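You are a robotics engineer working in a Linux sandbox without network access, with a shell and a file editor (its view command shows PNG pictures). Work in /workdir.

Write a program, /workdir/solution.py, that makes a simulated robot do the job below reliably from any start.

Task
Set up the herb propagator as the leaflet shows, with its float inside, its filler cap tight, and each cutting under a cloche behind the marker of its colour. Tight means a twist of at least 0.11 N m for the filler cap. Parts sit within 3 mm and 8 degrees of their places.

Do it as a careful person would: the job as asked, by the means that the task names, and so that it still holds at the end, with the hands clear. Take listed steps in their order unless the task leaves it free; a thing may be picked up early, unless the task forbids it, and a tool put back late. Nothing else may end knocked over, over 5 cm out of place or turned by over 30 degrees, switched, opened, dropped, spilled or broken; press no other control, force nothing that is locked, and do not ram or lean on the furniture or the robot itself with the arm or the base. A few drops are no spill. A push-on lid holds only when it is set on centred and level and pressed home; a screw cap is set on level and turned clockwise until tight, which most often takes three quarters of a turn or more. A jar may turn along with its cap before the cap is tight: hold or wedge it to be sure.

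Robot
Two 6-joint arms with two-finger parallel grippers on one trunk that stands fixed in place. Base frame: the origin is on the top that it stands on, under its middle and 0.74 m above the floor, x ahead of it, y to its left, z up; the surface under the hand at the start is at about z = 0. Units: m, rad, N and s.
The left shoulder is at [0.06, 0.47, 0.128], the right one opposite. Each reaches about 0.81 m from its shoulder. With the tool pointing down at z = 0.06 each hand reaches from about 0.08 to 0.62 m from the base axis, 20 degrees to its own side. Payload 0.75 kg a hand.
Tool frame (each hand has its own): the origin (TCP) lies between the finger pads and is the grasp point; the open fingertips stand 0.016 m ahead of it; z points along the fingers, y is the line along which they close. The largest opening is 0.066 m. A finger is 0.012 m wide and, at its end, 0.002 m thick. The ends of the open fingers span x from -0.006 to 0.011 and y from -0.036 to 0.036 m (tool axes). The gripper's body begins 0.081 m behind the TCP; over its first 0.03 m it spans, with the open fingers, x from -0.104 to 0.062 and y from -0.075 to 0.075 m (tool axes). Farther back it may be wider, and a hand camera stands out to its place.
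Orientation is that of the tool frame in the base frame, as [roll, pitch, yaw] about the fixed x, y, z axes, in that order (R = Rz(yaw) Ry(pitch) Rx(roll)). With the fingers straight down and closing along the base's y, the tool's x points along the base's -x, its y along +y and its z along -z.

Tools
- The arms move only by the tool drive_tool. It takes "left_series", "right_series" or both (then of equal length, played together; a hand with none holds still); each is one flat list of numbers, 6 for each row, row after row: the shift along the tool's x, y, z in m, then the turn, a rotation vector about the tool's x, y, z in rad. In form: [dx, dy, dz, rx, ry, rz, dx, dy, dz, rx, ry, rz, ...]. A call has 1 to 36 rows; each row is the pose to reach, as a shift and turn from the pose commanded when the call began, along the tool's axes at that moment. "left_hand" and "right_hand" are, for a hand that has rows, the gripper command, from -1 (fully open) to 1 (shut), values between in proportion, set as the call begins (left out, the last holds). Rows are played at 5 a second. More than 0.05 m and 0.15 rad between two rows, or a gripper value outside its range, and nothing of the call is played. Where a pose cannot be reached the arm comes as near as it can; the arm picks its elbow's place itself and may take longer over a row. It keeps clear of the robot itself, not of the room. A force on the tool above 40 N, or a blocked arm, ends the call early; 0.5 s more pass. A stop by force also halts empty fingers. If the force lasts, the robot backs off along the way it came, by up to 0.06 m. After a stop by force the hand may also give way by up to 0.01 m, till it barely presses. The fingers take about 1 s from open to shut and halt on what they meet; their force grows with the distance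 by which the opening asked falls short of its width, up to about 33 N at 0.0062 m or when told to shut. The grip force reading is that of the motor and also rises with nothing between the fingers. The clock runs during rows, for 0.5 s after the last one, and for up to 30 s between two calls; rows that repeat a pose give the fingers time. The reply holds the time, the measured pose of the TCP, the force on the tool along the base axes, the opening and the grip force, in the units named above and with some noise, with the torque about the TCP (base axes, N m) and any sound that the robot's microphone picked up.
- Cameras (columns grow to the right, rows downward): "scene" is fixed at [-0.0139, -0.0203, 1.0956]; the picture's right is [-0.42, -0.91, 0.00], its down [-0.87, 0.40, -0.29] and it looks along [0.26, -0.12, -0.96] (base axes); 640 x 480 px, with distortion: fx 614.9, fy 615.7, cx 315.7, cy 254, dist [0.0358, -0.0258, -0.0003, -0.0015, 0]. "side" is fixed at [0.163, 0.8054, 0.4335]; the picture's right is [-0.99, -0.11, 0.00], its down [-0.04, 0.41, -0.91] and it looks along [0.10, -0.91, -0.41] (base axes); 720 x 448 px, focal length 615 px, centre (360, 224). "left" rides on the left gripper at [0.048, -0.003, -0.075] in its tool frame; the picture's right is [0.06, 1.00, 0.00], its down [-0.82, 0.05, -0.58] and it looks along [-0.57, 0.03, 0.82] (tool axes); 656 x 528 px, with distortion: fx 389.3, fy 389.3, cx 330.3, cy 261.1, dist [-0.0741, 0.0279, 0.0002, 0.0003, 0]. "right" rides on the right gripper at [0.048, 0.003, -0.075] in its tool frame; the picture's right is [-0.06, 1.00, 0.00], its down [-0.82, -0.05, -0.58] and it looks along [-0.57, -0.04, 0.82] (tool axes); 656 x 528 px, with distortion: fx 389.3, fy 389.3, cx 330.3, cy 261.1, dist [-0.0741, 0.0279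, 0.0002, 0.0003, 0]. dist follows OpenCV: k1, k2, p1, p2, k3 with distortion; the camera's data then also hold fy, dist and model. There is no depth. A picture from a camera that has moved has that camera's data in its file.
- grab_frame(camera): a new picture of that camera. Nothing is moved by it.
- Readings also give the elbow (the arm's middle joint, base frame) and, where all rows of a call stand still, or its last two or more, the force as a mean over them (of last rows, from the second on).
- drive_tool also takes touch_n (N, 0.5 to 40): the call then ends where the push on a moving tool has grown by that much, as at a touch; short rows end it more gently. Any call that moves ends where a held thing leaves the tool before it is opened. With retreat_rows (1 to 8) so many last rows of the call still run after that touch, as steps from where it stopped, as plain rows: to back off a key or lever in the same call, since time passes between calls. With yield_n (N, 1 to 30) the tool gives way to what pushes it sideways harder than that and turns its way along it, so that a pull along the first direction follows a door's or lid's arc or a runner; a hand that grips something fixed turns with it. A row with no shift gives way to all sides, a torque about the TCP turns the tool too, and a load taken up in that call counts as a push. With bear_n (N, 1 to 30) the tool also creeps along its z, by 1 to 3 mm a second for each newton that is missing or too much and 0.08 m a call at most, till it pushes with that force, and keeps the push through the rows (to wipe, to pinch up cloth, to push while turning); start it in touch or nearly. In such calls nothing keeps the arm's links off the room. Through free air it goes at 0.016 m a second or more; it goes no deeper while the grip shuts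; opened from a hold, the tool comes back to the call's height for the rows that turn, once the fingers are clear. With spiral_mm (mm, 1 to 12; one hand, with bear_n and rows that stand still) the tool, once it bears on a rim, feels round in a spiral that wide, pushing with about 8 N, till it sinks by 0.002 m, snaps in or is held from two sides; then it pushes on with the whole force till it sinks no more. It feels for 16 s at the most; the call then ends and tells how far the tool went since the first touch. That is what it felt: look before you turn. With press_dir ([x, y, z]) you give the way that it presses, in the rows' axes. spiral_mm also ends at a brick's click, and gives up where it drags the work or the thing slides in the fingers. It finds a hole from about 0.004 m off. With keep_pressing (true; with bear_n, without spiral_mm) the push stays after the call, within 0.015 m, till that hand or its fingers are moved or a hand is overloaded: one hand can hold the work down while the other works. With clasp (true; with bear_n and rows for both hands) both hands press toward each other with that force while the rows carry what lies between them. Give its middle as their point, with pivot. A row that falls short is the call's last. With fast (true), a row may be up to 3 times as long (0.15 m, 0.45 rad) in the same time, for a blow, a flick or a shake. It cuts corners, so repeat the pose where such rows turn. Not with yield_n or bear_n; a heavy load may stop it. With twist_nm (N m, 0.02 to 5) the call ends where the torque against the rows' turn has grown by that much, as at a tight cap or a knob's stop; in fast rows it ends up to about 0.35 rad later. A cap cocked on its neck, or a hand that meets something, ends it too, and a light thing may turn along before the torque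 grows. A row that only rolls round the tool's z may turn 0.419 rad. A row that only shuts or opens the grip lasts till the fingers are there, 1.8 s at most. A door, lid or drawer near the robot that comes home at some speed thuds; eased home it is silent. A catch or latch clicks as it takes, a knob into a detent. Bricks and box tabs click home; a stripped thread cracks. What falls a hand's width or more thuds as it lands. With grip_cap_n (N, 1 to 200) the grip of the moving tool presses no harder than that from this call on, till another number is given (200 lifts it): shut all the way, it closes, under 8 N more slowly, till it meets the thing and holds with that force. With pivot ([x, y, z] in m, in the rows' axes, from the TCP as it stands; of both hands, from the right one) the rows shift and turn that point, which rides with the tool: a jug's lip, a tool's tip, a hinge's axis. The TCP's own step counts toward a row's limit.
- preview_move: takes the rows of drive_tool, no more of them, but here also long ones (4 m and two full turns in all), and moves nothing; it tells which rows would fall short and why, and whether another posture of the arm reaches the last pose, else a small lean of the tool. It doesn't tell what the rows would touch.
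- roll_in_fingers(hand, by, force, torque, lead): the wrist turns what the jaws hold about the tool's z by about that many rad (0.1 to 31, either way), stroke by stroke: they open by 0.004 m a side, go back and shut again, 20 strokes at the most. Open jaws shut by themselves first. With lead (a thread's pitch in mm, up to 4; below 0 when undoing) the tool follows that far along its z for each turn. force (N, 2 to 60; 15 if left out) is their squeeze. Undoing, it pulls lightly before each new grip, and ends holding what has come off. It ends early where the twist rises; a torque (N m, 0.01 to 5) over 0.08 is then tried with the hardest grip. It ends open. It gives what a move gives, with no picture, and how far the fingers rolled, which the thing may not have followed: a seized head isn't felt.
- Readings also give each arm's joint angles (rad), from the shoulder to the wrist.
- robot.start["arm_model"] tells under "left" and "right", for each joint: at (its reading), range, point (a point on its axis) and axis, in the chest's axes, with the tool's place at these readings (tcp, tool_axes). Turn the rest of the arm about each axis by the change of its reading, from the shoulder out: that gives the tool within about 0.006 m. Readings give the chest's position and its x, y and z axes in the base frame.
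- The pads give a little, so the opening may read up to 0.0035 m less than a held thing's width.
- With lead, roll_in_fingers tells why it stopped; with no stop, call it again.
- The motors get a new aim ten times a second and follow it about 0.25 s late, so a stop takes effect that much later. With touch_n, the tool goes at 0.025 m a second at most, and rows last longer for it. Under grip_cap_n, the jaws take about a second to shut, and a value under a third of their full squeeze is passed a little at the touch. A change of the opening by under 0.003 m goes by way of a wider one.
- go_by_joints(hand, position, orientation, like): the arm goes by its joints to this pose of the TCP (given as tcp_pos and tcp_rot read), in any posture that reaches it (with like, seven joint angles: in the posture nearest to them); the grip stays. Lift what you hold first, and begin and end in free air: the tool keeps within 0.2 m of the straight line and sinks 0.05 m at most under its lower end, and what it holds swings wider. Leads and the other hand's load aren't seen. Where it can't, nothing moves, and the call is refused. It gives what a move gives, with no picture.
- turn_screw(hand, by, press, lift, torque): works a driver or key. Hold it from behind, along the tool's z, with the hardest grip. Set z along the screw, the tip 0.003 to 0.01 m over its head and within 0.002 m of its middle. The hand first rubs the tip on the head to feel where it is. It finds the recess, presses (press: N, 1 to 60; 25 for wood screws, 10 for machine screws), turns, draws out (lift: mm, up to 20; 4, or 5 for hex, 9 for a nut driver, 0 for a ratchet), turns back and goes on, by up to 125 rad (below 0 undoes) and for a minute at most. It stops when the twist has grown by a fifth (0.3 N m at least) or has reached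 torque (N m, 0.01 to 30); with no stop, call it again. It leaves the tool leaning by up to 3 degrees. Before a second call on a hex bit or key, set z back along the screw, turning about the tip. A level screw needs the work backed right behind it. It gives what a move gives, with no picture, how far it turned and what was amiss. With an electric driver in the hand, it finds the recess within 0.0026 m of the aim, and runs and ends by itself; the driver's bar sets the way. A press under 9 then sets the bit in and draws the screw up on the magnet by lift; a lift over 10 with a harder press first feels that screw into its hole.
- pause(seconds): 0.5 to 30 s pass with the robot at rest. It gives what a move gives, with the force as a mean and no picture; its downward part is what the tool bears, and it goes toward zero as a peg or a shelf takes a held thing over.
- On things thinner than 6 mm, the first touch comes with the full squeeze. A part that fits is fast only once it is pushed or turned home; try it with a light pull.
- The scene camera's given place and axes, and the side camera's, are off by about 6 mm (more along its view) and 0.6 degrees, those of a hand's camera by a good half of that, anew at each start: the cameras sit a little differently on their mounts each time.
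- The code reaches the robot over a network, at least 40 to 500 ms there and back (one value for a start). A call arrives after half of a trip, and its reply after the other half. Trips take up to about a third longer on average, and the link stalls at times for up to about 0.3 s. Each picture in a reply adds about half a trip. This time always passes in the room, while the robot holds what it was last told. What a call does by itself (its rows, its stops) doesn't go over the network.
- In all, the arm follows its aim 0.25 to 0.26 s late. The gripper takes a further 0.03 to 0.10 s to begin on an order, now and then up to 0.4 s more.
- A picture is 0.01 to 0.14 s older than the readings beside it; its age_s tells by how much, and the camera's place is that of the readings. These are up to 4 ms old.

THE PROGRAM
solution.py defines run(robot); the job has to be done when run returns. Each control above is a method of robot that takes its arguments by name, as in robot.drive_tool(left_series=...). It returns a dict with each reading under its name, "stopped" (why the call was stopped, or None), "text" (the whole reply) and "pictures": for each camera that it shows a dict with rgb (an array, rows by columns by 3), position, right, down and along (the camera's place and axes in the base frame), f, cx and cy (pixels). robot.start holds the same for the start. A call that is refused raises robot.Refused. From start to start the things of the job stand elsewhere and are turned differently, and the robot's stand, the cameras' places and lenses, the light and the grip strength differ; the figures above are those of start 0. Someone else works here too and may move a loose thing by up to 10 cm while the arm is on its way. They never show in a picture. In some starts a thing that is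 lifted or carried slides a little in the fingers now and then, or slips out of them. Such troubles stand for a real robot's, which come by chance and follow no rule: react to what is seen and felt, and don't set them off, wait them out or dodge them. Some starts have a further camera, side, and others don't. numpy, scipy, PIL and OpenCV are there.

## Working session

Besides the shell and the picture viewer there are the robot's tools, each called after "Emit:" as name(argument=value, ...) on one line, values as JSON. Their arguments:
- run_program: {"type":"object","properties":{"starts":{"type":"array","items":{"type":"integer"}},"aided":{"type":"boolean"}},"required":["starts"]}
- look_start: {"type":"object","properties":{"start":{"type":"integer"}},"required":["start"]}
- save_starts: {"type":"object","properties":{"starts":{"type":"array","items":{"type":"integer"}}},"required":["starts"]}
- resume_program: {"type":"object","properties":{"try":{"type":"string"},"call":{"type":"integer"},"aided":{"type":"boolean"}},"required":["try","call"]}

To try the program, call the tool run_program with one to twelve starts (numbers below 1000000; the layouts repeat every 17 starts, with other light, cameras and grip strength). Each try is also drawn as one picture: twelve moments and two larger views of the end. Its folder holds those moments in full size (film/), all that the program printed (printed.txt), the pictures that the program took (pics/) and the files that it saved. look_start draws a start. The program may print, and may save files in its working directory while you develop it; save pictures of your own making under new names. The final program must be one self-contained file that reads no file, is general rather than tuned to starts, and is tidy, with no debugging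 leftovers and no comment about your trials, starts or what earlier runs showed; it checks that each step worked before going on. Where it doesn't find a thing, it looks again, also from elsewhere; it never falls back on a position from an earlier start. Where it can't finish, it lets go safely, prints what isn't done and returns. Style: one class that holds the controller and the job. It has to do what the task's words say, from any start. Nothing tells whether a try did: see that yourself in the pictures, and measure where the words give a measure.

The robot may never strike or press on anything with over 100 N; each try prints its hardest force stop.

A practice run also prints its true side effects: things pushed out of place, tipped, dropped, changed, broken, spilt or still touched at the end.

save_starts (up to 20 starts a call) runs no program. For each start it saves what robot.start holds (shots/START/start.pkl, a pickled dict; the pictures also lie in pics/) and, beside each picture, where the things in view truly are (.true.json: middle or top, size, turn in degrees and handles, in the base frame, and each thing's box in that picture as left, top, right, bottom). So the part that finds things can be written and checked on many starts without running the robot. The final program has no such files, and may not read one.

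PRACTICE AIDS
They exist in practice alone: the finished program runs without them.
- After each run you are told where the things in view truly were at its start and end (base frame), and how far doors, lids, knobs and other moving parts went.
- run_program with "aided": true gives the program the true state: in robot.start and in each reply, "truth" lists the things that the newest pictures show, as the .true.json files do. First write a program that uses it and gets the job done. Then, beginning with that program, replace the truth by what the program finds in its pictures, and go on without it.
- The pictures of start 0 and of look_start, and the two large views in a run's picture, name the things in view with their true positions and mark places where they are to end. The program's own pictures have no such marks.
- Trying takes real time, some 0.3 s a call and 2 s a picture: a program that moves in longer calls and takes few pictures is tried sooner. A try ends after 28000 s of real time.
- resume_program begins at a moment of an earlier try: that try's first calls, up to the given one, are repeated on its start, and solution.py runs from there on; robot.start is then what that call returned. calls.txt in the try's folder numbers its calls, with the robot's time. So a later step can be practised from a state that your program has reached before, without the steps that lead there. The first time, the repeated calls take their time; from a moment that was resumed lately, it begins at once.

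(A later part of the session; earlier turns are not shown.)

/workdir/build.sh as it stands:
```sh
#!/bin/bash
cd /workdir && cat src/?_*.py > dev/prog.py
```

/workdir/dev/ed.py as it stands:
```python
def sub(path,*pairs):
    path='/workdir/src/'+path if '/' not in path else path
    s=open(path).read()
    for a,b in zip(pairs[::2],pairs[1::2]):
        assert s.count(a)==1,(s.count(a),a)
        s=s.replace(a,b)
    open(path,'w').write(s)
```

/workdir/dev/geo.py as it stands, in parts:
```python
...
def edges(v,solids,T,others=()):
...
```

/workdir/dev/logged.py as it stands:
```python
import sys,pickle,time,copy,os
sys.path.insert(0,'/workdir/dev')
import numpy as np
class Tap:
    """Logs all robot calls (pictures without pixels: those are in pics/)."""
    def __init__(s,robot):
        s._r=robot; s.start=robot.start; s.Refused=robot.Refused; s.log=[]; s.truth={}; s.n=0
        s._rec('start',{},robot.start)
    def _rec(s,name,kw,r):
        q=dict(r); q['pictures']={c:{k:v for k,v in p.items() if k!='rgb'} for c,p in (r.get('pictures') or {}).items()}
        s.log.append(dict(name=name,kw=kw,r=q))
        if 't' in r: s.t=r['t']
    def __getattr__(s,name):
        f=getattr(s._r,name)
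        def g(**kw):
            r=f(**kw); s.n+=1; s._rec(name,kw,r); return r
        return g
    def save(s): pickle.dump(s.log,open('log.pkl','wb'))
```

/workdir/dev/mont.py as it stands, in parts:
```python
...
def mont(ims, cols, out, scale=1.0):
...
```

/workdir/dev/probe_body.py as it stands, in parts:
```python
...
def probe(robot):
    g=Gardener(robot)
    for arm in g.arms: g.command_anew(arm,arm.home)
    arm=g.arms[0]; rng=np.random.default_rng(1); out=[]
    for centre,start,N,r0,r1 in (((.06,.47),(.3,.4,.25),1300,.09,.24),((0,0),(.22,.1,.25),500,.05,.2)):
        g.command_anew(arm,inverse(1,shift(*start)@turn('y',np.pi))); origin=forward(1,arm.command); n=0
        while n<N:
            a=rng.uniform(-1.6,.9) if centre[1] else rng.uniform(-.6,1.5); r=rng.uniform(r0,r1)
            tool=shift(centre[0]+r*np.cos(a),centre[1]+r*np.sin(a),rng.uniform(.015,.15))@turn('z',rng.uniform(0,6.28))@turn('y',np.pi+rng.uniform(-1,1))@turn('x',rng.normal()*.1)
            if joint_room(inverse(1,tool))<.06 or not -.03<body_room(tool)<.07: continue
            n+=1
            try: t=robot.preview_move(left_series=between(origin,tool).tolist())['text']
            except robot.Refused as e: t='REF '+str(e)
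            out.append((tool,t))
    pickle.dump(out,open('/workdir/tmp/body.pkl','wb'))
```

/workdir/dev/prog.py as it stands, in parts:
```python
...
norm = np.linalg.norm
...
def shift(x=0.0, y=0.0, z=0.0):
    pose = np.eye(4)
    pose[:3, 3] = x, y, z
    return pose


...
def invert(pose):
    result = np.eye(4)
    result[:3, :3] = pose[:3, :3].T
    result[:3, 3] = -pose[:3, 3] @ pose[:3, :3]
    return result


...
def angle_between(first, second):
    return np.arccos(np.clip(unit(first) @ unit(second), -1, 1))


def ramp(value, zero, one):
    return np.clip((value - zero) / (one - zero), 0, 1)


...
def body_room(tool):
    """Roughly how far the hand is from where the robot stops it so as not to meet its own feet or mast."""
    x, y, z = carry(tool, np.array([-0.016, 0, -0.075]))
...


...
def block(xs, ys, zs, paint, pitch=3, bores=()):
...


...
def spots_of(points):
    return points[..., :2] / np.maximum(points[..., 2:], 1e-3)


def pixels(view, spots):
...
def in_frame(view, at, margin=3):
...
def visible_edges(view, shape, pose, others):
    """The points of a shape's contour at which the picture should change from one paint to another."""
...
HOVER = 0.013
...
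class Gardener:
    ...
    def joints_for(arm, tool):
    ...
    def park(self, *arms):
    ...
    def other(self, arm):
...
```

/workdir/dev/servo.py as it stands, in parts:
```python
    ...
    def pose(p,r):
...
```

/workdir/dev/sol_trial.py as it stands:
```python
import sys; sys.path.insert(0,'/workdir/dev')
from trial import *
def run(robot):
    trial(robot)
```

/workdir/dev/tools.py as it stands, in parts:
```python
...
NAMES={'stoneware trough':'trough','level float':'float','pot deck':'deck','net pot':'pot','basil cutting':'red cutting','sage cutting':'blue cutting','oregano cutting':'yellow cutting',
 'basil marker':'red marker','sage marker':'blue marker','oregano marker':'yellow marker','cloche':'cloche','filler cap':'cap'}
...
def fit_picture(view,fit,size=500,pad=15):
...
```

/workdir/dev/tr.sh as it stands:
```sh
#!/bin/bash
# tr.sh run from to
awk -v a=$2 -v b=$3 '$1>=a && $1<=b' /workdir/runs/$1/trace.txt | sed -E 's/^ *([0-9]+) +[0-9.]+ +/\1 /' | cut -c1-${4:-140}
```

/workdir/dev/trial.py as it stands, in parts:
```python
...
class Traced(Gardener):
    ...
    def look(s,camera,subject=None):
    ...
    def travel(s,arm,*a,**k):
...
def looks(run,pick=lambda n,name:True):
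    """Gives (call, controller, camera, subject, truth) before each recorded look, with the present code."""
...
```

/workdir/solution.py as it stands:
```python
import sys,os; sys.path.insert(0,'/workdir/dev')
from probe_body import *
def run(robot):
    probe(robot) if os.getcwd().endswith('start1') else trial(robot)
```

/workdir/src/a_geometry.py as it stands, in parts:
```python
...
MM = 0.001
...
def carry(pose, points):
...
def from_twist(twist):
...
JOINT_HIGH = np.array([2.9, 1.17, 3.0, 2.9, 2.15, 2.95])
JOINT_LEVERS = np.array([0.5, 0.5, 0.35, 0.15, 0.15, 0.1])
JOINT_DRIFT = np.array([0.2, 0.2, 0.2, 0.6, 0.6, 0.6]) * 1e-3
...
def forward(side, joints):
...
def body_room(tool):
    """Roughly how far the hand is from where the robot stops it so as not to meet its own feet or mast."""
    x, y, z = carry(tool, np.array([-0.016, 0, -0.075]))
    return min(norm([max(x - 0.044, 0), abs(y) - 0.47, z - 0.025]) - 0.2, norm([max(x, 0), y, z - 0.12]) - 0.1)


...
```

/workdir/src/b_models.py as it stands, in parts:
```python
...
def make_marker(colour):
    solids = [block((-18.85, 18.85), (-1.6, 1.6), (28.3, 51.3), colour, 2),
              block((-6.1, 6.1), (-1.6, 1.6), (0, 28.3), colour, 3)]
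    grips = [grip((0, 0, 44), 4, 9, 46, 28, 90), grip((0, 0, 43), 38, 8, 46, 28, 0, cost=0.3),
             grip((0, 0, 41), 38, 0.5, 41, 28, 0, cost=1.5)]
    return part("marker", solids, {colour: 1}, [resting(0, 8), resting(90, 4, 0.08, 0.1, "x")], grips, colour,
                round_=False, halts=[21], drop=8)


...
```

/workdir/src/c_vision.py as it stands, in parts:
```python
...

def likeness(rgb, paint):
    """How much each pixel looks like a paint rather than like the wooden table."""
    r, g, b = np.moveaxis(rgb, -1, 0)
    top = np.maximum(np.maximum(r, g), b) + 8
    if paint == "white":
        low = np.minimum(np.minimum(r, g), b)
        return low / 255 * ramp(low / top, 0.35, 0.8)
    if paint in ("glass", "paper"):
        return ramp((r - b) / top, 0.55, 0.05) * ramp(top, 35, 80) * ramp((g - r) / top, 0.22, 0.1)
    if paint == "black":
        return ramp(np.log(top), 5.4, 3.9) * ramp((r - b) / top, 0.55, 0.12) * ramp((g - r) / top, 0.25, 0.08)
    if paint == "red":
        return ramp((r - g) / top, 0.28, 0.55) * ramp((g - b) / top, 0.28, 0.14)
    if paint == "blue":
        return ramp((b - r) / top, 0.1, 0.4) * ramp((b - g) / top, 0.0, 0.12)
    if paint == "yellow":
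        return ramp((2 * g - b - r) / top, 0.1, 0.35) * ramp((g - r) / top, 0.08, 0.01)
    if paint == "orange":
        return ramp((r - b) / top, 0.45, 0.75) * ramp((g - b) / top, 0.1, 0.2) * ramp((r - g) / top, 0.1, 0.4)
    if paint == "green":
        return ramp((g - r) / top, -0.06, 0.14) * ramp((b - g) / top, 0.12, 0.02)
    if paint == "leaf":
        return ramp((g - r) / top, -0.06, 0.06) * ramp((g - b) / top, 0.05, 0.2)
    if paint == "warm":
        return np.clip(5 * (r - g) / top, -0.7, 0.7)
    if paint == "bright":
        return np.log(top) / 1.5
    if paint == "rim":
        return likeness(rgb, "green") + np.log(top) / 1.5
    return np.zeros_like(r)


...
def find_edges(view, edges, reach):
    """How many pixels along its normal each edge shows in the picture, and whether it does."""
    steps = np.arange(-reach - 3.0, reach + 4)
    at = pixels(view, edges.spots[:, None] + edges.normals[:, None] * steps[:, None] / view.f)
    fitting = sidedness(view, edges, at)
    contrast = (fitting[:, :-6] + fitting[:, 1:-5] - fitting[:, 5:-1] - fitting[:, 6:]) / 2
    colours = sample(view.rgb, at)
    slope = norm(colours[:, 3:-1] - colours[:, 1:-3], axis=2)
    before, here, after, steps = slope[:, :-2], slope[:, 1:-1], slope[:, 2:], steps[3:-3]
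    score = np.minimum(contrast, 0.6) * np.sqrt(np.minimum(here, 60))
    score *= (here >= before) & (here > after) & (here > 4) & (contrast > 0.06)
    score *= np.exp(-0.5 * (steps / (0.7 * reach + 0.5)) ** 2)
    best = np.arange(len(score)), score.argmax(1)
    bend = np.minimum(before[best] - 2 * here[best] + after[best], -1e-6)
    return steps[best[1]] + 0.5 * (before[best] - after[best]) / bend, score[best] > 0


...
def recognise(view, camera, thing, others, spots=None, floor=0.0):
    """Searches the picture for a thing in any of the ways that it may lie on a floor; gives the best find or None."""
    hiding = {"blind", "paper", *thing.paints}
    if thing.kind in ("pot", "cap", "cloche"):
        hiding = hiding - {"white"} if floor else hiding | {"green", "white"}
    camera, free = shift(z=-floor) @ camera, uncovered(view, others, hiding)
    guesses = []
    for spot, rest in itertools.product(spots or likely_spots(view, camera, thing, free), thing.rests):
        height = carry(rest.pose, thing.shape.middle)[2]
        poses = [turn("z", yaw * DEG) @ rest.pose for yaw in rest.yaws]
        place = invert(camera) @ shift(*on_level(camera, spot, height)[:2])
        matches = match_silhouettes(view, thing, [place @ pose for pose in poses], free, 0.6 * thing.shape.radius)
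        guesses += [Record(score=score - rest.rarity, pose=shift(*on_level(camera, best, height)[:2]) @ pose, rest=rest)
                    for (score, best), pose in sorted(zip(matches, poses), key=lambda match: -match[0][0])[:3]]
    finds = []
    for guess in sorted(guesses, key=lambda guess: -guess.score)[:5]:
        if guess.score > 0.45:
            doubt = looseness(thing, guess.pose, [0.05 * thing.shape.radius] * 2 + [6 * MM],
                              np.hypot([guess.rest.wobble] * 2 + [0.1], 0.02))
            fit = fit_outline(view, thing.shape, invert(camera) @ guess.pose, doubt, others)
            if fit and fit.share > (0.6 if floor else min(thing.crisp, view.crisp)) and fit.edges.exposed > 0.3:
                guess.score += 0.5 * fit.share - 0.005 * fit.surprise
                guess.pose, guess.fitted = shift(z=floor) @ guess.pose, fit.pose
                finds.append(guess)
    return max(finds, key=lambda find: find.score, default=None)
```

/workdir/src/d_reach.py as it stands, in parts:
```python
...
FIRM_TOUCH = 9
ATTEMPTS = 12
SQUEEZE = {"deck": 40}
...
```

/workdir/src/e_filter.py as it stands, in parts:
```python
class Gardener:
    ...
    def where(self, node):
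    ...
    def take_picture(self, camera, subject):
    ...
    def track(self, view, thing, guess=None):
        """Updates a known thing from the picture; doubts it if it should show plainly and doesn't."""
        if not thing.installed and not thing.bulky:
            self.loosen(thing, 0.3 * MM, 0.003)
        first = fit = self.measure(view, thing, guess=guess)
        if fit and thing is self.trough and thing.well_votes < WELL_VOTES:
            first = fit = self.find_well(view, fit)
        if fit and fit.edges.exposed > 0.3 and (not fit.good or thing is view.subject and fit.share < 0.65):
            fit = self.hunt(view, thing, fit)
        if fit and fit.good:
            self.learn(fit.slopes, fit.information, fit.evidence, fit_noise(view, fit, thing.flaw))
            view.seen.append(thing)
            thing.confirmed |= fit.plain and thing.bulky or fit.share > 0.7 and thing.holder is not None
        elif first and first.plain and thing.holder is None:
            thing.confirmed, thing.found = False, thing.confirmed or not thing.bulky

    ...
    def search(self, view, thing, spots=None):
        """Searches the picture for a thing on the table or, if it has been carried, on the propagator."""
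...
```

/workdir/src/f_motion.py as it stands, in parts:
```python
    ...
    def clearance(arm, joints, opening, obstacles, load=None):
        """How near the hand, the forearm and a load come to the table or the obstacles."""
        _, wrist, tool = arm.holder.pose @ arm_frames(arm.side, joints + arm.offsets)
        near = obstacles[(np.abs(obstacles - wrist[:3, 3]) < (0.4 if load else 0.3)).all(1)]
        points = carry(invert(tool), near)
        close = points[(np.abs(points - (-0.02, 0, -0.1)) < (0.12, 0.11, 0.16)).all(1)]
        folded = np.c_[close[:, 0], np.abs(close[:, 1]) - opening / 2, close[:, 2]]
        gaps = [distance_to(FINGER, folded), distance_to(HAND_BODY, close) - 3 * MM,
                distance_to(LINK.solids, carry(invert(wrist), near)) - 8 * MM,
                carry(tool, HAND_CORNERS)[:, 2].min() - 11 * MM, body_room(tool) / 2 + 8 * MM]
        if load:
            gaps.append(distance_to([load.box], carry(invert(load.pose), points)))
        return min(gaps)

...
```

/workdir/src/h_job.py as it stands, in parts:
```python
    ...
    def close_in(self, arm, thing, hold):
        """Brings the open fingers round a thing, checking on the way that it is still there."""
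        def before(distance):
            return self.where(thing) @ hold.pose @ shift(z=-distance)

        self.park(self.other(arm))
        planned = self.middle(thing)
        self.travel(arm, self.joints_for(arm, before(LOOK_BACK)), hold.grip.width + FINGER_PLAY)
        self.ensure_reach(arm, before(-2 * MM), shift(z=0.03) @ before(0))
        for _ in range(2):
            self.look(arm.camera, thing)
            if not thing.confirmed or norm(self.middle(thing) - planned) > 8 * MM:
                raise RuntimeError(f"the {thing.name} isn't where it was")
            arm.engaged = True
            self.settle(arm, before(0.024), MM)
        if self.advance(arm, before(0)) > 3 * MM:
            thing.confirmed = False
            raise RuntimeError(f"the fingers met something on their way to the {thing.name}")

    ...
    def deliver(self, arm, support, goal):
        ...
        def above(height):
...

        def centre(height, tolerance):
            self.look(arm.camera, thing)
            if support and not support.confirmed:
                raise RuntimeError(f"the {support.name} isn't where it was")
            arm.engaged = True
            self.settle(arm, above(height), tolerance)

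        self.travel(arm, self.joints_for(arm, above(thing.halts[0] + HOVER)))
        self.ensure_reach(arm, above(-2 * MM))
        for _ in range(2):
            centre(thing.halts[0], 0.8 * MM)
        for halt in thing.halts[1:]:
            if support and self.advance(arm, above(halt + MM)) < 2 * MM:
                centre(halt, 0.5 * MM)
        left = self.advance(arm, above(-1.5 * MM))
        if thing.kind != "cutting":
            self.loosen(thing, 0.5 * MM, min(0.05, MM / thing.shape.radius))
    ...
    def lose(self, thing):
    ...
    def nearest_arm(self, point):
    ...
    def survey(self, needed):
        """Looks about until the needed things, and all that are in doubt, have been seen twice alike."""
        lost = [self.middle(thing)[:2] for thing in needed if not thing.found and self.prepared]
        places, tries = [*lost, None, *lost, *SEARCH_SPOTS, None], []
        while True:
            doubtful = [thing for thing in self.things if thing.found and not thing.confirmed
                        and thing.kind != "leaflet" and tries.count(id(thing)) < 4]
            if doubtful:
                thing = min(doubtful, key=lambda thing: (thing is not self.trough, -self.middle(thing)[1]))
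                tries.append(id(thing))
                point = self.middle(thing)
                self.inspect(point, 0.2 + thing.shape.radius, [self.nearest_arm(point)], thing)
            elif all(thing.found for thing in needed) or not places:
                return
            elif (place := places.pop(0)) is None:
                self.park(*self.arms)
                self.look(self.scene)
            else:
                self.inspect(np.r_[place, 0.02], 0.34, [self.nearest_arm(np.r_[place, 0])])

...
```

View /workdir/tmp/m.png

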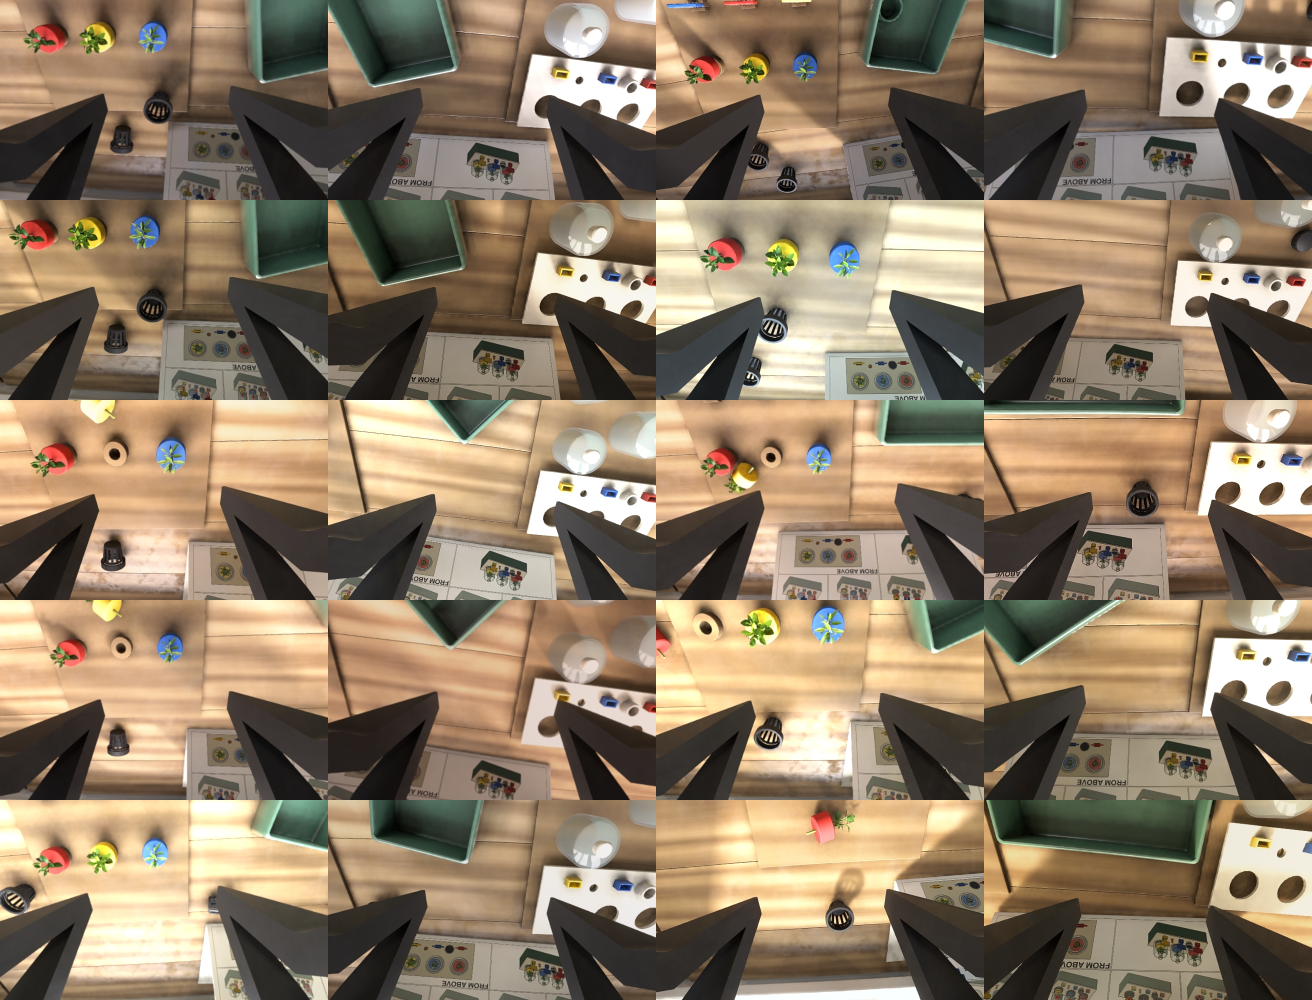

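```bash
cd /workdir/dev && python - <<'EOF'
from trial import *
ims=[]
for n,g,cam,sub,T in looks('021_start13',lambda n,name:n in(685,735,748,751,756,759) or 735<n<740):
    v=g.look(cam,sub); F=[f for t,f in getattr(v,'fits',[]) if t is sub]
    if F: ims+=[fit_picture(v,F[0],330,40)]; print(n,end=' ')
mont(ims,4,'/workdir/tmp/m.png',.9)
EOF
./tr.sh 021_start13 685 740 190 | grep "yellow marker"
```

```text
685 735 737 748 751 756 759 685 look#144 right  yellow marker:0.36/s0/e0.71X yellow marker:0.14/s1/e0.95X yellow marker:0.41/s5/e0.92X yellow marker:0.40/s6/e0.88X yellow marker:0.40/s3/e0.87X yellow marker:0.38/s5/e0.
685 TROUBLE Setback: the yellow marker isn't where it was.
695 look#148 right  yellow marker:0.38/s0/e0.73X yellow marker:0.26/s7/e1.00X yellow marker:0.31/s3/e0.91X yellow marker:0.15/s1/e0.89X yellow marker:0.33/s3/e0.90X yellow marker:0.31/s4/e0.
698 look#149 right  red marker:0.98/s0/e0.71 yellow marker:0.23/s0/e0.75X yellow marker:0.33/s1/e0.75X chg[0.1 -0.1 -0.1] tilt1.1 ERR[2.3 0.8 -0.4]1
710 look#151 right  red marker:0.99/s0/e1.00 yellow marker:0.23/s0/e0.62X chg[-0.4 0.1 0.2] tilt1.2 ERR[1.8 1.2 -0.1]0
726 == SNAP put the yellow marker in cpu 114
730 look#156 right  yellow marker:0.52/s0/e0.72 yellow marker:0.26/s1/e1.00X yellow marker:0.30/s0/e1.00X yellow marker:0.29/s2/e1.00X yellow marker:0.29/s0/e1.00X yellow marker:0.26/s2/e1.0
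732 look#157 right  yellow marker:0.40/s1/e0.71X yellow marker:0.45/s2/e0.84X yellow marker:0.92/s3/e0.68 yellow marker:0.92/s4/e0.68 yellow marker:0.94/s1/e0.68 yellow marker:0.98/s6/e0.69 
732 PLAN yellow marker right (1, -20, 1) 4.3 seat [248 -163 30]
735 look#158 right  yellow marker:0.64/s2/e0.71 yellow marker:0.40/s3/e0.86X yellow marker:0.49/s4/e0.81 yellow marker:0.48/s4/e0.80 yellow marker:0.54/s2/e0.81 yellow marker:0.50/s4/e0.81 y
737 look#159 right  yellow marker:1.00/s1/e0.73 chg[-0.3 -0.0 0.9] tilt4.8 ERR[3.6 0.3 -1.7]5
```

View /workdir/tmp/m.png

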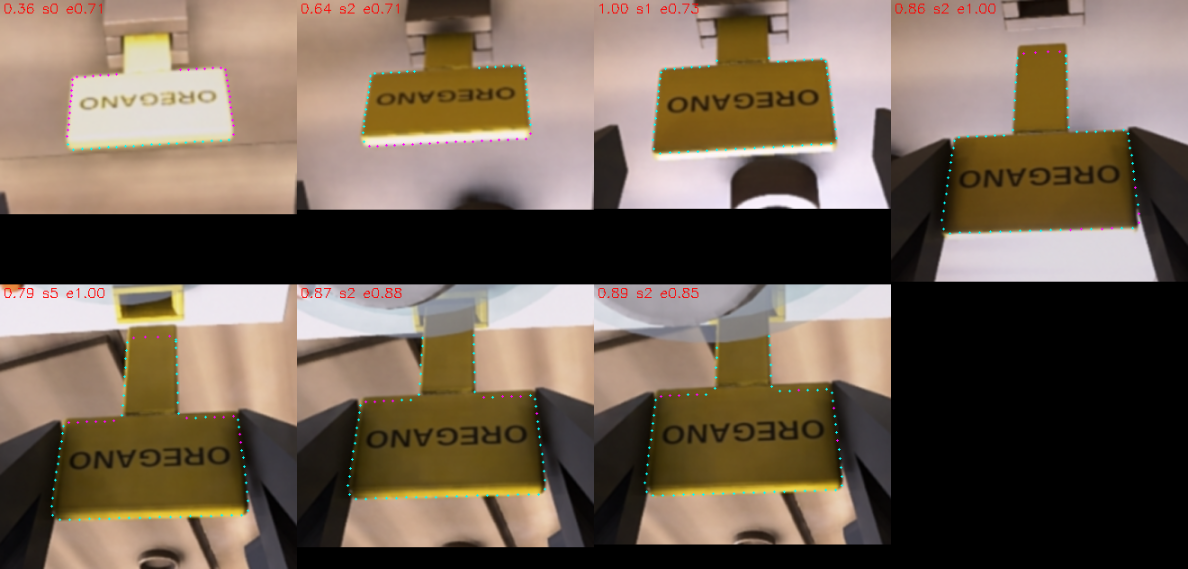

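```bash
cd /workdir/dev && python - <<'EOF'
from ed import sub
sub('c_vision.py','''    """How much each pixel looks like a paint rather than like the wooden table."""
''','''    """How much each pixel looks like a paint rather than like the wooden table. Glare bleaches yellow."""
''','''    if paint == "white":
''','''    glare = ramp(g / max(g.max(), 220), 0.9, 0.96)
    if paint == "white":
''','''        return ramp((2 * g - b - r) / top, 0.1, 0.35) * ramp((g - r) / top, 0.08, 0.01)
''','''        return np.maximum(ramp((2 * g - b - r) / top, 0.1, 0.35) * ramp((g - r) / top, 0.08, 0.01), 0.65 * glare)
''','''        return ramp((g - r) / top, -0.06, 0.06) * ramp((g - b) / top, 0.05, 0.2)
''','''        return ramp((g - r) / top, -0.06, 0.06) * ramp((g - b) / top, 0.05, 0.2) * (1 - glare)
''','''    camera, free = shift(z=-floor)''','''    if thing.colour == "yellow" and not floor:
        hiding |= {"white", "glass"}
    camera, free = shift(z=-floor)''')
sub('b_models.py','''              block((-6.1, 6.1), (-1.6, 1.6), (0, 28.3), colour, 3)]''','''              block((-6.1, 6.1), (-1.6, 1.6), (1, 28.3), colour, 3),
              block((-6.1, 6.1), (-1.6, 1.6), (0, 1), colour, 0.9)]''')
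sub('e_filter.py','''        if fit and fit.edges.exposed > 0.3 and (not fit.good or thing is view.subject and fit.share < 0.65):
''','''        convincing = 0 if thing is not view.subject else 0.9 if thing.kind == "marker" else 0.65
        if fit and fit.edges.exposed > 0.3 and (not fit.good or fit.share < convincing):
''')
sub('h_job.py','''        self.travel(arm, self.joints_for(arm, above(thing.halts[0] + HOVER)))
''','''        self.park(self.other(arm))
        self.travel(arm, self.joints_for(arm, above(thing.halts[0] + HOVER)))
''','''tries.count(id(thing)) < 4]''','''tries.count(id(thing)) < 12]''',
'''[self.nearest_arm(point)], thing)
            elif''','''[self.nearest_arm(point)], thing)
                if tries.count(id(thing)) % 4 == 0 and not thing.confirmed and not thing.installed:
                    self.lose(thing)
            elif''')
EOF
../build.sh; python t_looks.py "yellow marker" 021_start13 | cut -c1-140 | head -12; python - <<'EOF'
from trial import *
import collections,re
from scipy.optimize import minimize
D=pickle.load(open('/workdir/tmp/body.pkl','rb'))
print(collections.Counter(re.sub(r'[\d.]+','',t)[:90] for _,t in D).most_common(6))
for name,part in(('foot',D[:1300]),('mast',D[1300:])):
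    T=np.array([t for t,_ in part]); y=np.array(["body" in t for _,t in part]); B=np.array([body_room(t) for t in T])
    print(name,[(round(a,2),round(y[(B>a)&(B<a+.01)].mean(),2)) for a in np.arange(-.03,.07,.01).tolist()])
EOF
```

```text
021_start13 30 yellow marker  0.88/e1.00 0.95/e1.00 0.94/e1.00 0.92/e1.00 shown [2.2 1.3 0.0] 0
021_start13 34 yellow marker  0.68/e1.00 0.89/e1.00 0.73/e1.00 0.72/e1.00 shown [2.5 1.3 -2.4] 0
021_start13 732 yellow marker  0.40/e0.60 1.00/e0.59 0.96/e0.59 0.94/e0.58 shown [3.4 1.8 -3.6] 3
021_start13 737 yellow marker  0.68/e0.61 1.00/e0.59 1.00/e0.62 1.00/e0.62 shown [2.0 0.3 -0.4] 1
021_start13 748 yellow marker held 0.62/e1.00 0.85/e1.00 0.81/e1.00 0.78/e1.00 shown [3.1 -0.1 -0.6] -1
021_start13 751 yellow marker held 0.73/e1.00 0.95/e1.00 0.93/e1.00 0.92/e1.00 shown [2.6 0.4 -0.6] 0
021_start13 756 yellow marker held 0.87/e0.75 1.00/e0.69 0.96/e0.70 0.96/e0.73 shown [3.5 2.4 -0.8] -4
021_start13 759 yellow marker held 0.91/e0.69 shown [3.3 2.9 -0.6] -6
021_start13 765 yellow marker held 0.77/e1.00 0.94/e0.76 0.94/e0.76 0.94/e0.76 shown [2.9 2.8 -0.6] -5
021_start13 767 yellow marker held 0.86/e0.68 0.94/e0.66 0.94/e0.67 0.93/e0.68 shown [3.4 2.4 0.2] -5
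021_start13 770 yellow marker held 0.87/e0.64 0.97/e0.58 0.95/e0.59 0.95/e0.63 shown [4.0 3.4 -0.8] -8
021_start13 782 yellow marker held 0.86/e0.67 0.93/e0.64 0.93/e0.64 0.92/e0.62 shown [3.1 2.6 0.6] -6
[('every row is in reach', 1137), ("left hand would fall short: row  (row : the arm would meet the robot's body; short by  m a", 462), ('left hand would fall short: row  (row : joint  at its end ( is at the shoulder); short by ', 200), ("left hand would fall short: row  (row : the arm can't take that pose from this posture; sh", 1)]
foot [(-0.03, np.float64(0.84)), (-0.02, np.float64(0.8)), (-0.01, np.float64(0.66)), (0.0, np.float64(0.5)), (0.01, np.float64(0.19)), (0.02, np.float64(0.06)), (0.03, np.float64(0.01)), (0.04, np.float64(0.0)), (0.05, np.float64(0.0)), (0.06, np.float64(0.0))]
mast [(-0.03, np.float64(0.79)), (-0.02, np.float64(0.59)), (-0.01, np.float64(0.5)), (0.0, np.float64(0.3)), (0.01, np.float64(0.21)), (0.02, np.float64(0.1)), (0.03, np.float64(0.0)), (0.04, np.float64(0.02)), (0.05, np.float64(0.0)), (0.06, np.float64(0.0))]
```

```bash
cd /workdir/dev && python - <<'EOF'
from trial import *
from scipy.optimize import minimize
D=pickle.load(open('/workdir/tmp/body.pkl','rb'))
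def data(part):
    part=[d for d in part if 'body' in d[1] or 'every' in d[1]]
    return np.array([t for t,_ in part]),np.array(["body" in t for _,t in part])
F,M=data(D[:1300]),data(D[1300:])
def pts(T,p,K):
    return [(T[:,:3,:3]@np.array([p[3*k],0,p[3*k+1]])+T[:,:3,3],p[3*k+2]) for k in range(K)]
def foot(T,p,K):
    q=p[3*K:]; return np.min([norm(np.c_[np.maximum(P[:,0]-q[0],0),P[:,1]-.47,P[:,2]-q[1]],axis=1)-r for P,r in pts(T,p,K)],0)
def mast(T,p,K):
    q=p[3*K:]; return np.min([norm(np.c_[P[:,0]-q[0],P[:,1],np.maximum(P[:,2]-q[1],0)],axis=1)-r for P,r in pts(T,p,K)],0)
for name,(T,y),f,r,q in(('foot',F,foot,.2,[.044,.025]),('mast',M,mast,.1,[0,.12])):
  for K,p0 in((1,[-.016,-.075,r]),(2,[-.016,-.1,r,0,-.02,r-.04]),(3,[0,-.09,r,0,-.02,r-.04,-.07,-.12,r-.03])):
    loss=lambda p:np.logaddexp(0,np.where(y,1,-1)*f(T,p/100,K)/.002).mean()
    s=minimize(loss,100*np.r_[p0,q],method='BFGS'); d=f(T,s.x/100,K)
    print(name,K,s.x*10,round(s.fun,3),'err',((d<0)!=y).mean().round(3),'worst',np.sort(d[y])[-4:]*1e3)
EOF
```

```text
foot 1 [ -5.974 -54.832 191.407  61.898   8.915] 0.37 err 0.093 worst [16.856 18.28  23.776 27.972]
foot 2 [-10.991 -85.763 199.256  -2.47  -39.947 181.613  61.986   8.266] 0.327 err 0.089 worst [14.399 16.416 17.15  18.017]
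foot 3 [  -7.171  -72.686  195.576   -2.615  -39.756  182.55   -93.186 -112.063  143.189   61.727    6.806] 0.314 err 0.085 worst [13.107 14.49  16.805 18.129]
mast 1 [ -4.266 -71.696 139.142 -41.957  92.268] 0.496 err 0.131 worst [12.084 15.521 17.736 18.51 ]
mast 2 [ -11.912 -101.419  126.57    -1.387  -53.612  119.703  -31.694   99.866] 0.432 err 0.118 worst [ 9.399 11.404 13.194 15.189]
mast 3 [  -2.808  -76.581  125.998   -2.637  -52.48   118.181  -70.252 -110.904   80.815  -30.064   97.282] 0.417 err 0.118 worst [10.476 11.335 12.126 17.558]
```

```bash
cd /workdir/dev && python - <<'EOF'
from trial import *
from scipy.optimize import minimize
D=pickle.load(open('/workdir/tmp/body.pkl','rb'))
def data(part):
    part=[d for d in part if 'body' in d[1] or 'every' in d[1]]
    return np.array([t for t,_ in part]),np.array(["body" in t for _,t in part])
F,M=data(D[:1300]),data(D[1300:])
def pts(T,p,K):
    return [(T[:,:3,:3]@(p[4*k:4*k+3]*(1,s,1))+T[:,:3,3],p[4*k+3]) for k in range(K) for s in(1,0,-1)]
def foot(T,p,K):
    q=p[4*K:]; return np.min([norm(np.c_[np.maximum(P[:,0]-q[0],0),P[:,1]-.47,np.maximum(P[:,2]-q[1],0)],axis=1)-r for P,r in pts(T,p,K)],0)
def mast(T,p,K):
    q=p[4*K:]; return np.min([norm(np.c_[P[:,0]-q[0],P[:,1],np.maximum(P[:,2]-q[1],0)],axis=1)-r for P,r in pts(T,p,K)],0)
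for name,(T,y),f,r,q in(('foot',F,foot,.17,[.06,.01]),('mast',M,mast,.1,[-.02,.1])):
  for K,p0 in((1,[-.01,.03,-.075,r]),(2,[-.016,.04,-.09,r,0,.03,-.02,r-.02]),(3,[0,.04,-.09,r,0,.03,-.02,r-.02,-.07,.005,-.12,r-.02])):
    loss=lambda p:np.logaddexp(0,np.where(y,1,-1)*f(T,p/100,K)/.002).mean()
    s=minimize(loss,100*np.r_[p0,q],method='BFGS'); d=f(T,s.x/100,K)
    print(name,K,(s.x*10).round(),round(s.fun,3),'err',((d<0)!=y).mean().round(3),'worst',np.sort(d[y])[-4:]*1e3)
EOF
```

```text
foot 1 [ -5.   8. -54. 182.  63.  15.] 0.363 err 0.094 worst [16.739 20.499 27.669 31.826]
foot 2 [-11.  -0. -97. 195.   2.  27. -27. 154.  62.  18.] 0.271 err 0.081 worst [10.981 12.095 17.741 19.278]
foot 3 [  1.  24. -68. 174.  -0.  25. -20. 152. -77.  -0. -91. 148.  61.  14.] 0.243 err 0.079 worst [12.728 13.812 14.149 20.574]
mast 1 [ -4.   1. -71. 138. -42.  93.] 0.495 err 0.128 worst [11.738 15.415 18.027 18.939]
mast 2 [-15.  -0. -99. 122.   1.  22. -41.  98. -28. 108.] 0.369 err 0.115 worst [ 6.218  8.201  9.389 12.272]
mast 3 [ -11.   -0.  -90.  118.    1.   19.  -43.   99.  -61.    6. -122.   81.  -26.  107.] 0.35 err 0.102 worst [ 7.811  9.189 10.809 12.298]
```

```bash
cd /workdir/dev && python - <<'EOF'
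from ed import sub
sub('a_geometry.py','''    x, y, z = carry(tool, np.array([-0.016, 0, -0.075]))
    return min(norm([max(x - 0.044, 0), abs(y) - 0.47, z - 0.025]) - 0.2, norm([max(x, 0), y, z - 0.12]) - 0.1)
''','''    (x, y, z), radii = carry(tool, HAND_BALLS[:, :3]).T, HAND_BALLS[:, 3]
    foot = norm([np.maximum(x - 0.061, 0), np.abs(y) - 0.47, z - 0.014], axis=0) - 0.12
    mast = norm([x + 0.026, y, np.maximum(z - 0.107, 0)], axis=0) - 0.055
    return (np.minimum(foot, mast) - radii).min()
''','''JOINT_LEVERS =''','''HAND_BALLS = np.array([(0, 25, -20, 35), (0, -25, -20, 35), (0, 24, -68, 55), (0, -24, -68, 55),
                       (-11, 0, -95, 68), (-77, 0, -95, 30)]) * MM
JOINT_LEVERS =''')
sub('d_reach.py','ATTEMPTS = 12','ATTEMPTS = 20')
sub('f_motion.py','body_room(tool) / 2 + 8 * MM','body_room(forward(arm.side, joints)) + 3 * MM')
EOF
../build.sh; python - <<'EOF'
from trial import *
D=pickle.load(open('/workdir/tmp/body.pkl','rb'))
for name,part in(('foot',D[:1300]),('mast',D[1300:])):
    part=[d for d in part if 'body' in d[1] or 'every' in d[1]]
    y=np.array(["body" in t for _,t in part]); B=np.array([body_room(t) for t,_ in part])
    print(name,' '.join('%.0f:%.2f'%(a*1e3,y[(B>a)&(B<a+.005)].mean()) for a in np.arange(-.02,.025,.005)))
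L=pickle.load(open(f'/workdir/runs/020_start11/log.pkl','rb'))
for n in (59,63,67,71,75,79,83):
    r=L[n-1]['r']; T=shift(*r['left_tcp_pos']); T[:3,:3]=Rotation.from_euler('xyz',r['left_tcp_rot']).as_matrix()
    T=T@from_twist(np.array(L[n]['kw']['left_series'][:6])); print(n,T[:3,3],round(body_room(T)*1e3),L[n]['r']['text'][80:100])
EOF
python t_plan.py 1 11 5 2>&1 | tail -12 | cut -c1-250
```

```text
foot -20:0.94 -15:0.89 -10:0.78 -5:0.52 0:0.27 5:0.14 10:0.04 15:0.00 20:0.01
mast -20:0.47 -15:0.43 -10:0.71 -5:0.54 0:0.18 5:0.09 10:0.00 15:0.00 20:0.00
59 [0.171 0.405 0.085] 5 hort by 0.009 m and 
63 [0.176 0.406 0.087] -7 hort by 0.004 m and 
67 [0.163 0.405 0.081] -10 hort by 0.017 m and 
71 [0.167 0.407 0.083] -1 hort by 0.01 m and 0
75 [0.175 0.406 0.086] -8 hort by 0.007 m and 
79 [0.162 0.405 0.081] -11 hort by 0.017 m and 
83 [0.182 0.411 0.086] -13 
1 43s 
11 37s recut:r/-30=2.3 remar:r1/50=2.0
5 67s pot:r/-90=3.5>T pot:r/30=1.9 pot:r/-90=2.9>T pot:r/30=1.2 yecut:r1/110=6.1>T yecut:r/50=2.5 yemar:r1/30=1.1
```

```bash
cd /workdir/dev && python - <<'EOF'
from ed import sub
sub('f_motion.py','body_room(forward(arm.side, joints)) + 3 * MM','body_room(forward(arm.side, joints)) / 2 + 0.01')
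EOF
../build.sh; cat > t_search.py <<'EOF'
"""t_search.py name upto run... -- searches recorded pictures for things; H hit, w wrong posture, G ghost, . missed while near."""
from trial import *
for run in sys.argv[3:]:
    out={}; known={}
    for n,g,cam,sub,T in looks(run,lambda n,_:n<int(sys.argv[2])):
        for x in T: known[NAMES.get(x['name'])]=[y for y in T if y['name']==x['name']]
        v=g.take_picture(cam,None)
        for t in g.things:
            if sys.argv[1] not in t.name or t.name not in known or t.holder: continue
            f=g.search(v,t); x=known[t.name][0]; p=carry(invert(g.where(cam)),np.array(x['centre'])); near=0<p[2]<.4 and in_frame(v,pixels(v,spots_of(p)),30)
            if f:
                c=carry(f.pose,t.shape.middle); x=min(known[t.name],key=lambda x:norm(c-x['centre']))
                r=('H' if abs(np.degrees(angle_between(f.pose[:3,2],Z))-x['tilt'])<25 else 'w') if norm(c-x['centre'])<.04 else 'G'
                r+='%.0f'%(f.score*10)
            else: r='.' if near else ''
            out[t.name]=out.get(t.name,'')+r
    print(run,*out.values(),sep='  ')
EOF
(python t_search.py yellow 160 021_start{5,7,8,13} & python t_search.py yellow 160 021_start{0,3,12,15}; wait)
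```

```text
021_start0  H10H9H13H13.H12.G5....H13....H13H13H13H13H11.  H11G11H13H13..H11G10...H13G11G11G10G10G10G10G10G10G10..
021_start3  H13H14H10H14H14H14...........  H12H14H11G10H13H13H13..G11.H14....
021_start12  G7H12H9.H12H9H10H12H12H11H12H10H12  H14H13H13H13H13.G13.G10......H13H14..G9H12H12
021_start15  H13H14H13w9.G4......  H13G9H13H13H14..G11.........
021_start5  H9H9H10H8.H9H-5H10G2H11H8.......G8  H12H13G10H14H14G10H13...G11G11H12.G10...........G10
021_start7  w8G8G8H13H14H14H13..H14H14H14H14H14.  H13G12G10H14G9G10H11H12....G10G9G10H8G10H13H12
021_start8  H13H14G8H14....w8H10..H11H11G8  H13H12G9H11......H14.H14....G8..
021_start13  H12H13H14H14.H13.H11H12G11....  H12.G9H11..H13.H12H12G9..H12G9G8.G10G10..
```

```bash
cd /workdir/dev && python - <<'EOF'
s=open('t_search.py').read()
s=s.replace("for run in sys.argv[3:]:","ims=[]\nfor run in sys.argv[3:]:").replace("                r+='%.0f'","""                if r!='H' and f.score>.75 and out.get(t.name,'').count('G')<4:
                    e=visible_edges(v,t.shape,f.fitted,[]); im=fit_picture(v,Record(pose=f.fitted,edges=e,matched=np.ones(len(e.points),bool),share=f.score,surprise=n),190,25); ims.append(im)
                r+='%.0f'""")+"mont(ims[:30],6,'/workdir/tmp/m.png',1)\n"
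open('t_search.py','w').write(s)
EOF
python t_search.py yellow 130 021_start{0,5,7,12,13} >/dev/null
```

```text
(no output)
```

View /workdir/tmp/m.png

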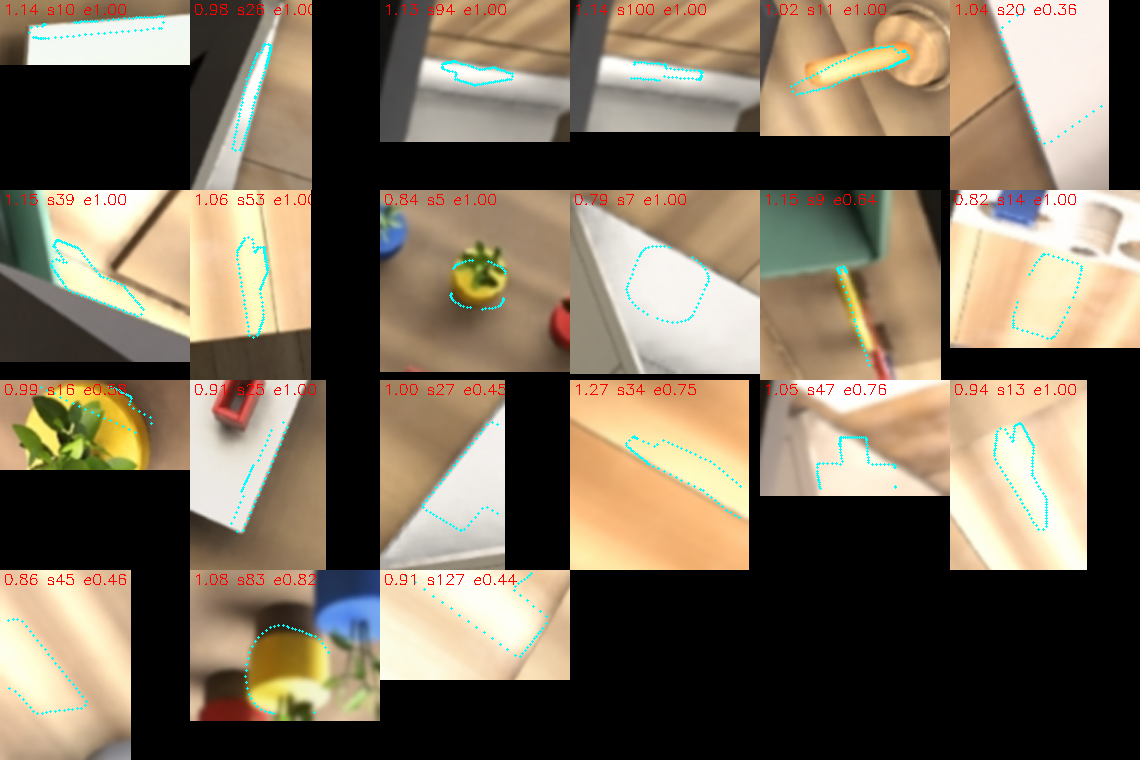

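```bash
cd /workdir/dev && python - <<'EOF'
from ed import sub
sub('c_vision.py','''def likeness(''','''def bleached(colour, glare):
    """Adds to the map of a colour the patches of glare that border on it."""
    patches = cv2.connectedComponents(np.uint8(glare > 0))[1]
    border = np.bincount(patches.ravel(), cv2.dilate(np.uint8(colour > 0.8), None).ravel())
    return np.maximum(colour, 0.7 * glare * (border > 0.01 * np.bincount(patches.ravel()))[patches])


def likeness(''',''' Glare bleaches yellow."""''','"""',
'''np.maximum(ramp((2 * g - b - r) / top, 0.1, 0.35) * ramp((g - r) / top, 0.08, 0.01), 0.65 * glare)''',
'''bleached(ramp((2 * g - b - r) / top, 0.1, 0.35) * ramp((g - r) / top, 0.08, 0.01), glare)''',
'''    score *= (here >= before) & (here > after) & (here > 4) & (contrast > 0.06)
''','''    faintest = np.where((edges.paints == "yellow").any(0), 10, 4)[:, None]
    score *= (here >= before) & (here > after) & (here > faintest) & (contrast > 0.06)
''','''and fit.edges.exposed > 0.3:
                guess''','''and fit.edges.exposed > 0.3 and fit.surprise < 60:
                guess''')
EOF
../build.sh; (python t_search.py yellow 160 021_start{5,7,8,13} & python t_search.py yellow 160 021_start{0,3,12,15}; wait) 2>&1 | grep 021; python t_looks.py "yellow marker" 021_start13 | cut -c1-140 | head -5; cp sol_trial.py ../solution.py
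```

```text
021_start0  H10G10H9H13H13.H12..........H13H13H13H13H12.  H11H13H13..H11...H13..........
021_start3  H13H14H10H14H14H14...........  H12H14H11H13H13H13....H14....
021_start12  H12H9.H12H9H10H12H12H11H11H10H12  H14H13H13H13H13........H13H14..G9H12H12
021_start15  H13H14H13w9.......  H13G9H13H13H14..G10.........
021_start5  H8w9H9H11H9H8H9H10H8H11H8.......G7  H12H13G11G7H10H12H14H14H12..H10H13G9G11H12G10...........
021_start7  G9H13H14H14H13..H14H14H14H14H14.  H13G12G10H14H11H12.......H8.H13H12
021_start8  H13H14G8H14....w8H10..H11H11G8  H13H12H11......H14.H14......
021_start13  H12H13H14H14.H13.H11H12G12...H12.  H12.G7H11..H13.H11H12H10..H12.....
021_start13 34 yellow marker  0.68/e1.00 0.86/e1.00 0.73/e1.00 0.71/e1.00 shown [2.5 1.3 -2.4] 0
021_start13 732 yellow marker  0.40/e0.60 1.00/e0.59 0.96/e0.59 0.94/e0.58 shown [3.4 1.8 -3.6] 3
021_start13 735 yellow marker  0.64/e0.58 1.00/e0.59 1.00/e0.58 1.00/e0.58 shown [3.9 0.4 -2.6] 5
021_start13 748 yellow marker held 0.75/e1.00 0.92/e1.00 0.91/e1.00 0.91/e1.00 shown [5.0 -0.3 -2.7] 0
021_start13 751 yellow marker held 0.71/e1.00 0.95/e1.00 0.93/e1.00 0.92/e1.00 shown [2.6 0.4 -0.6] 0
```

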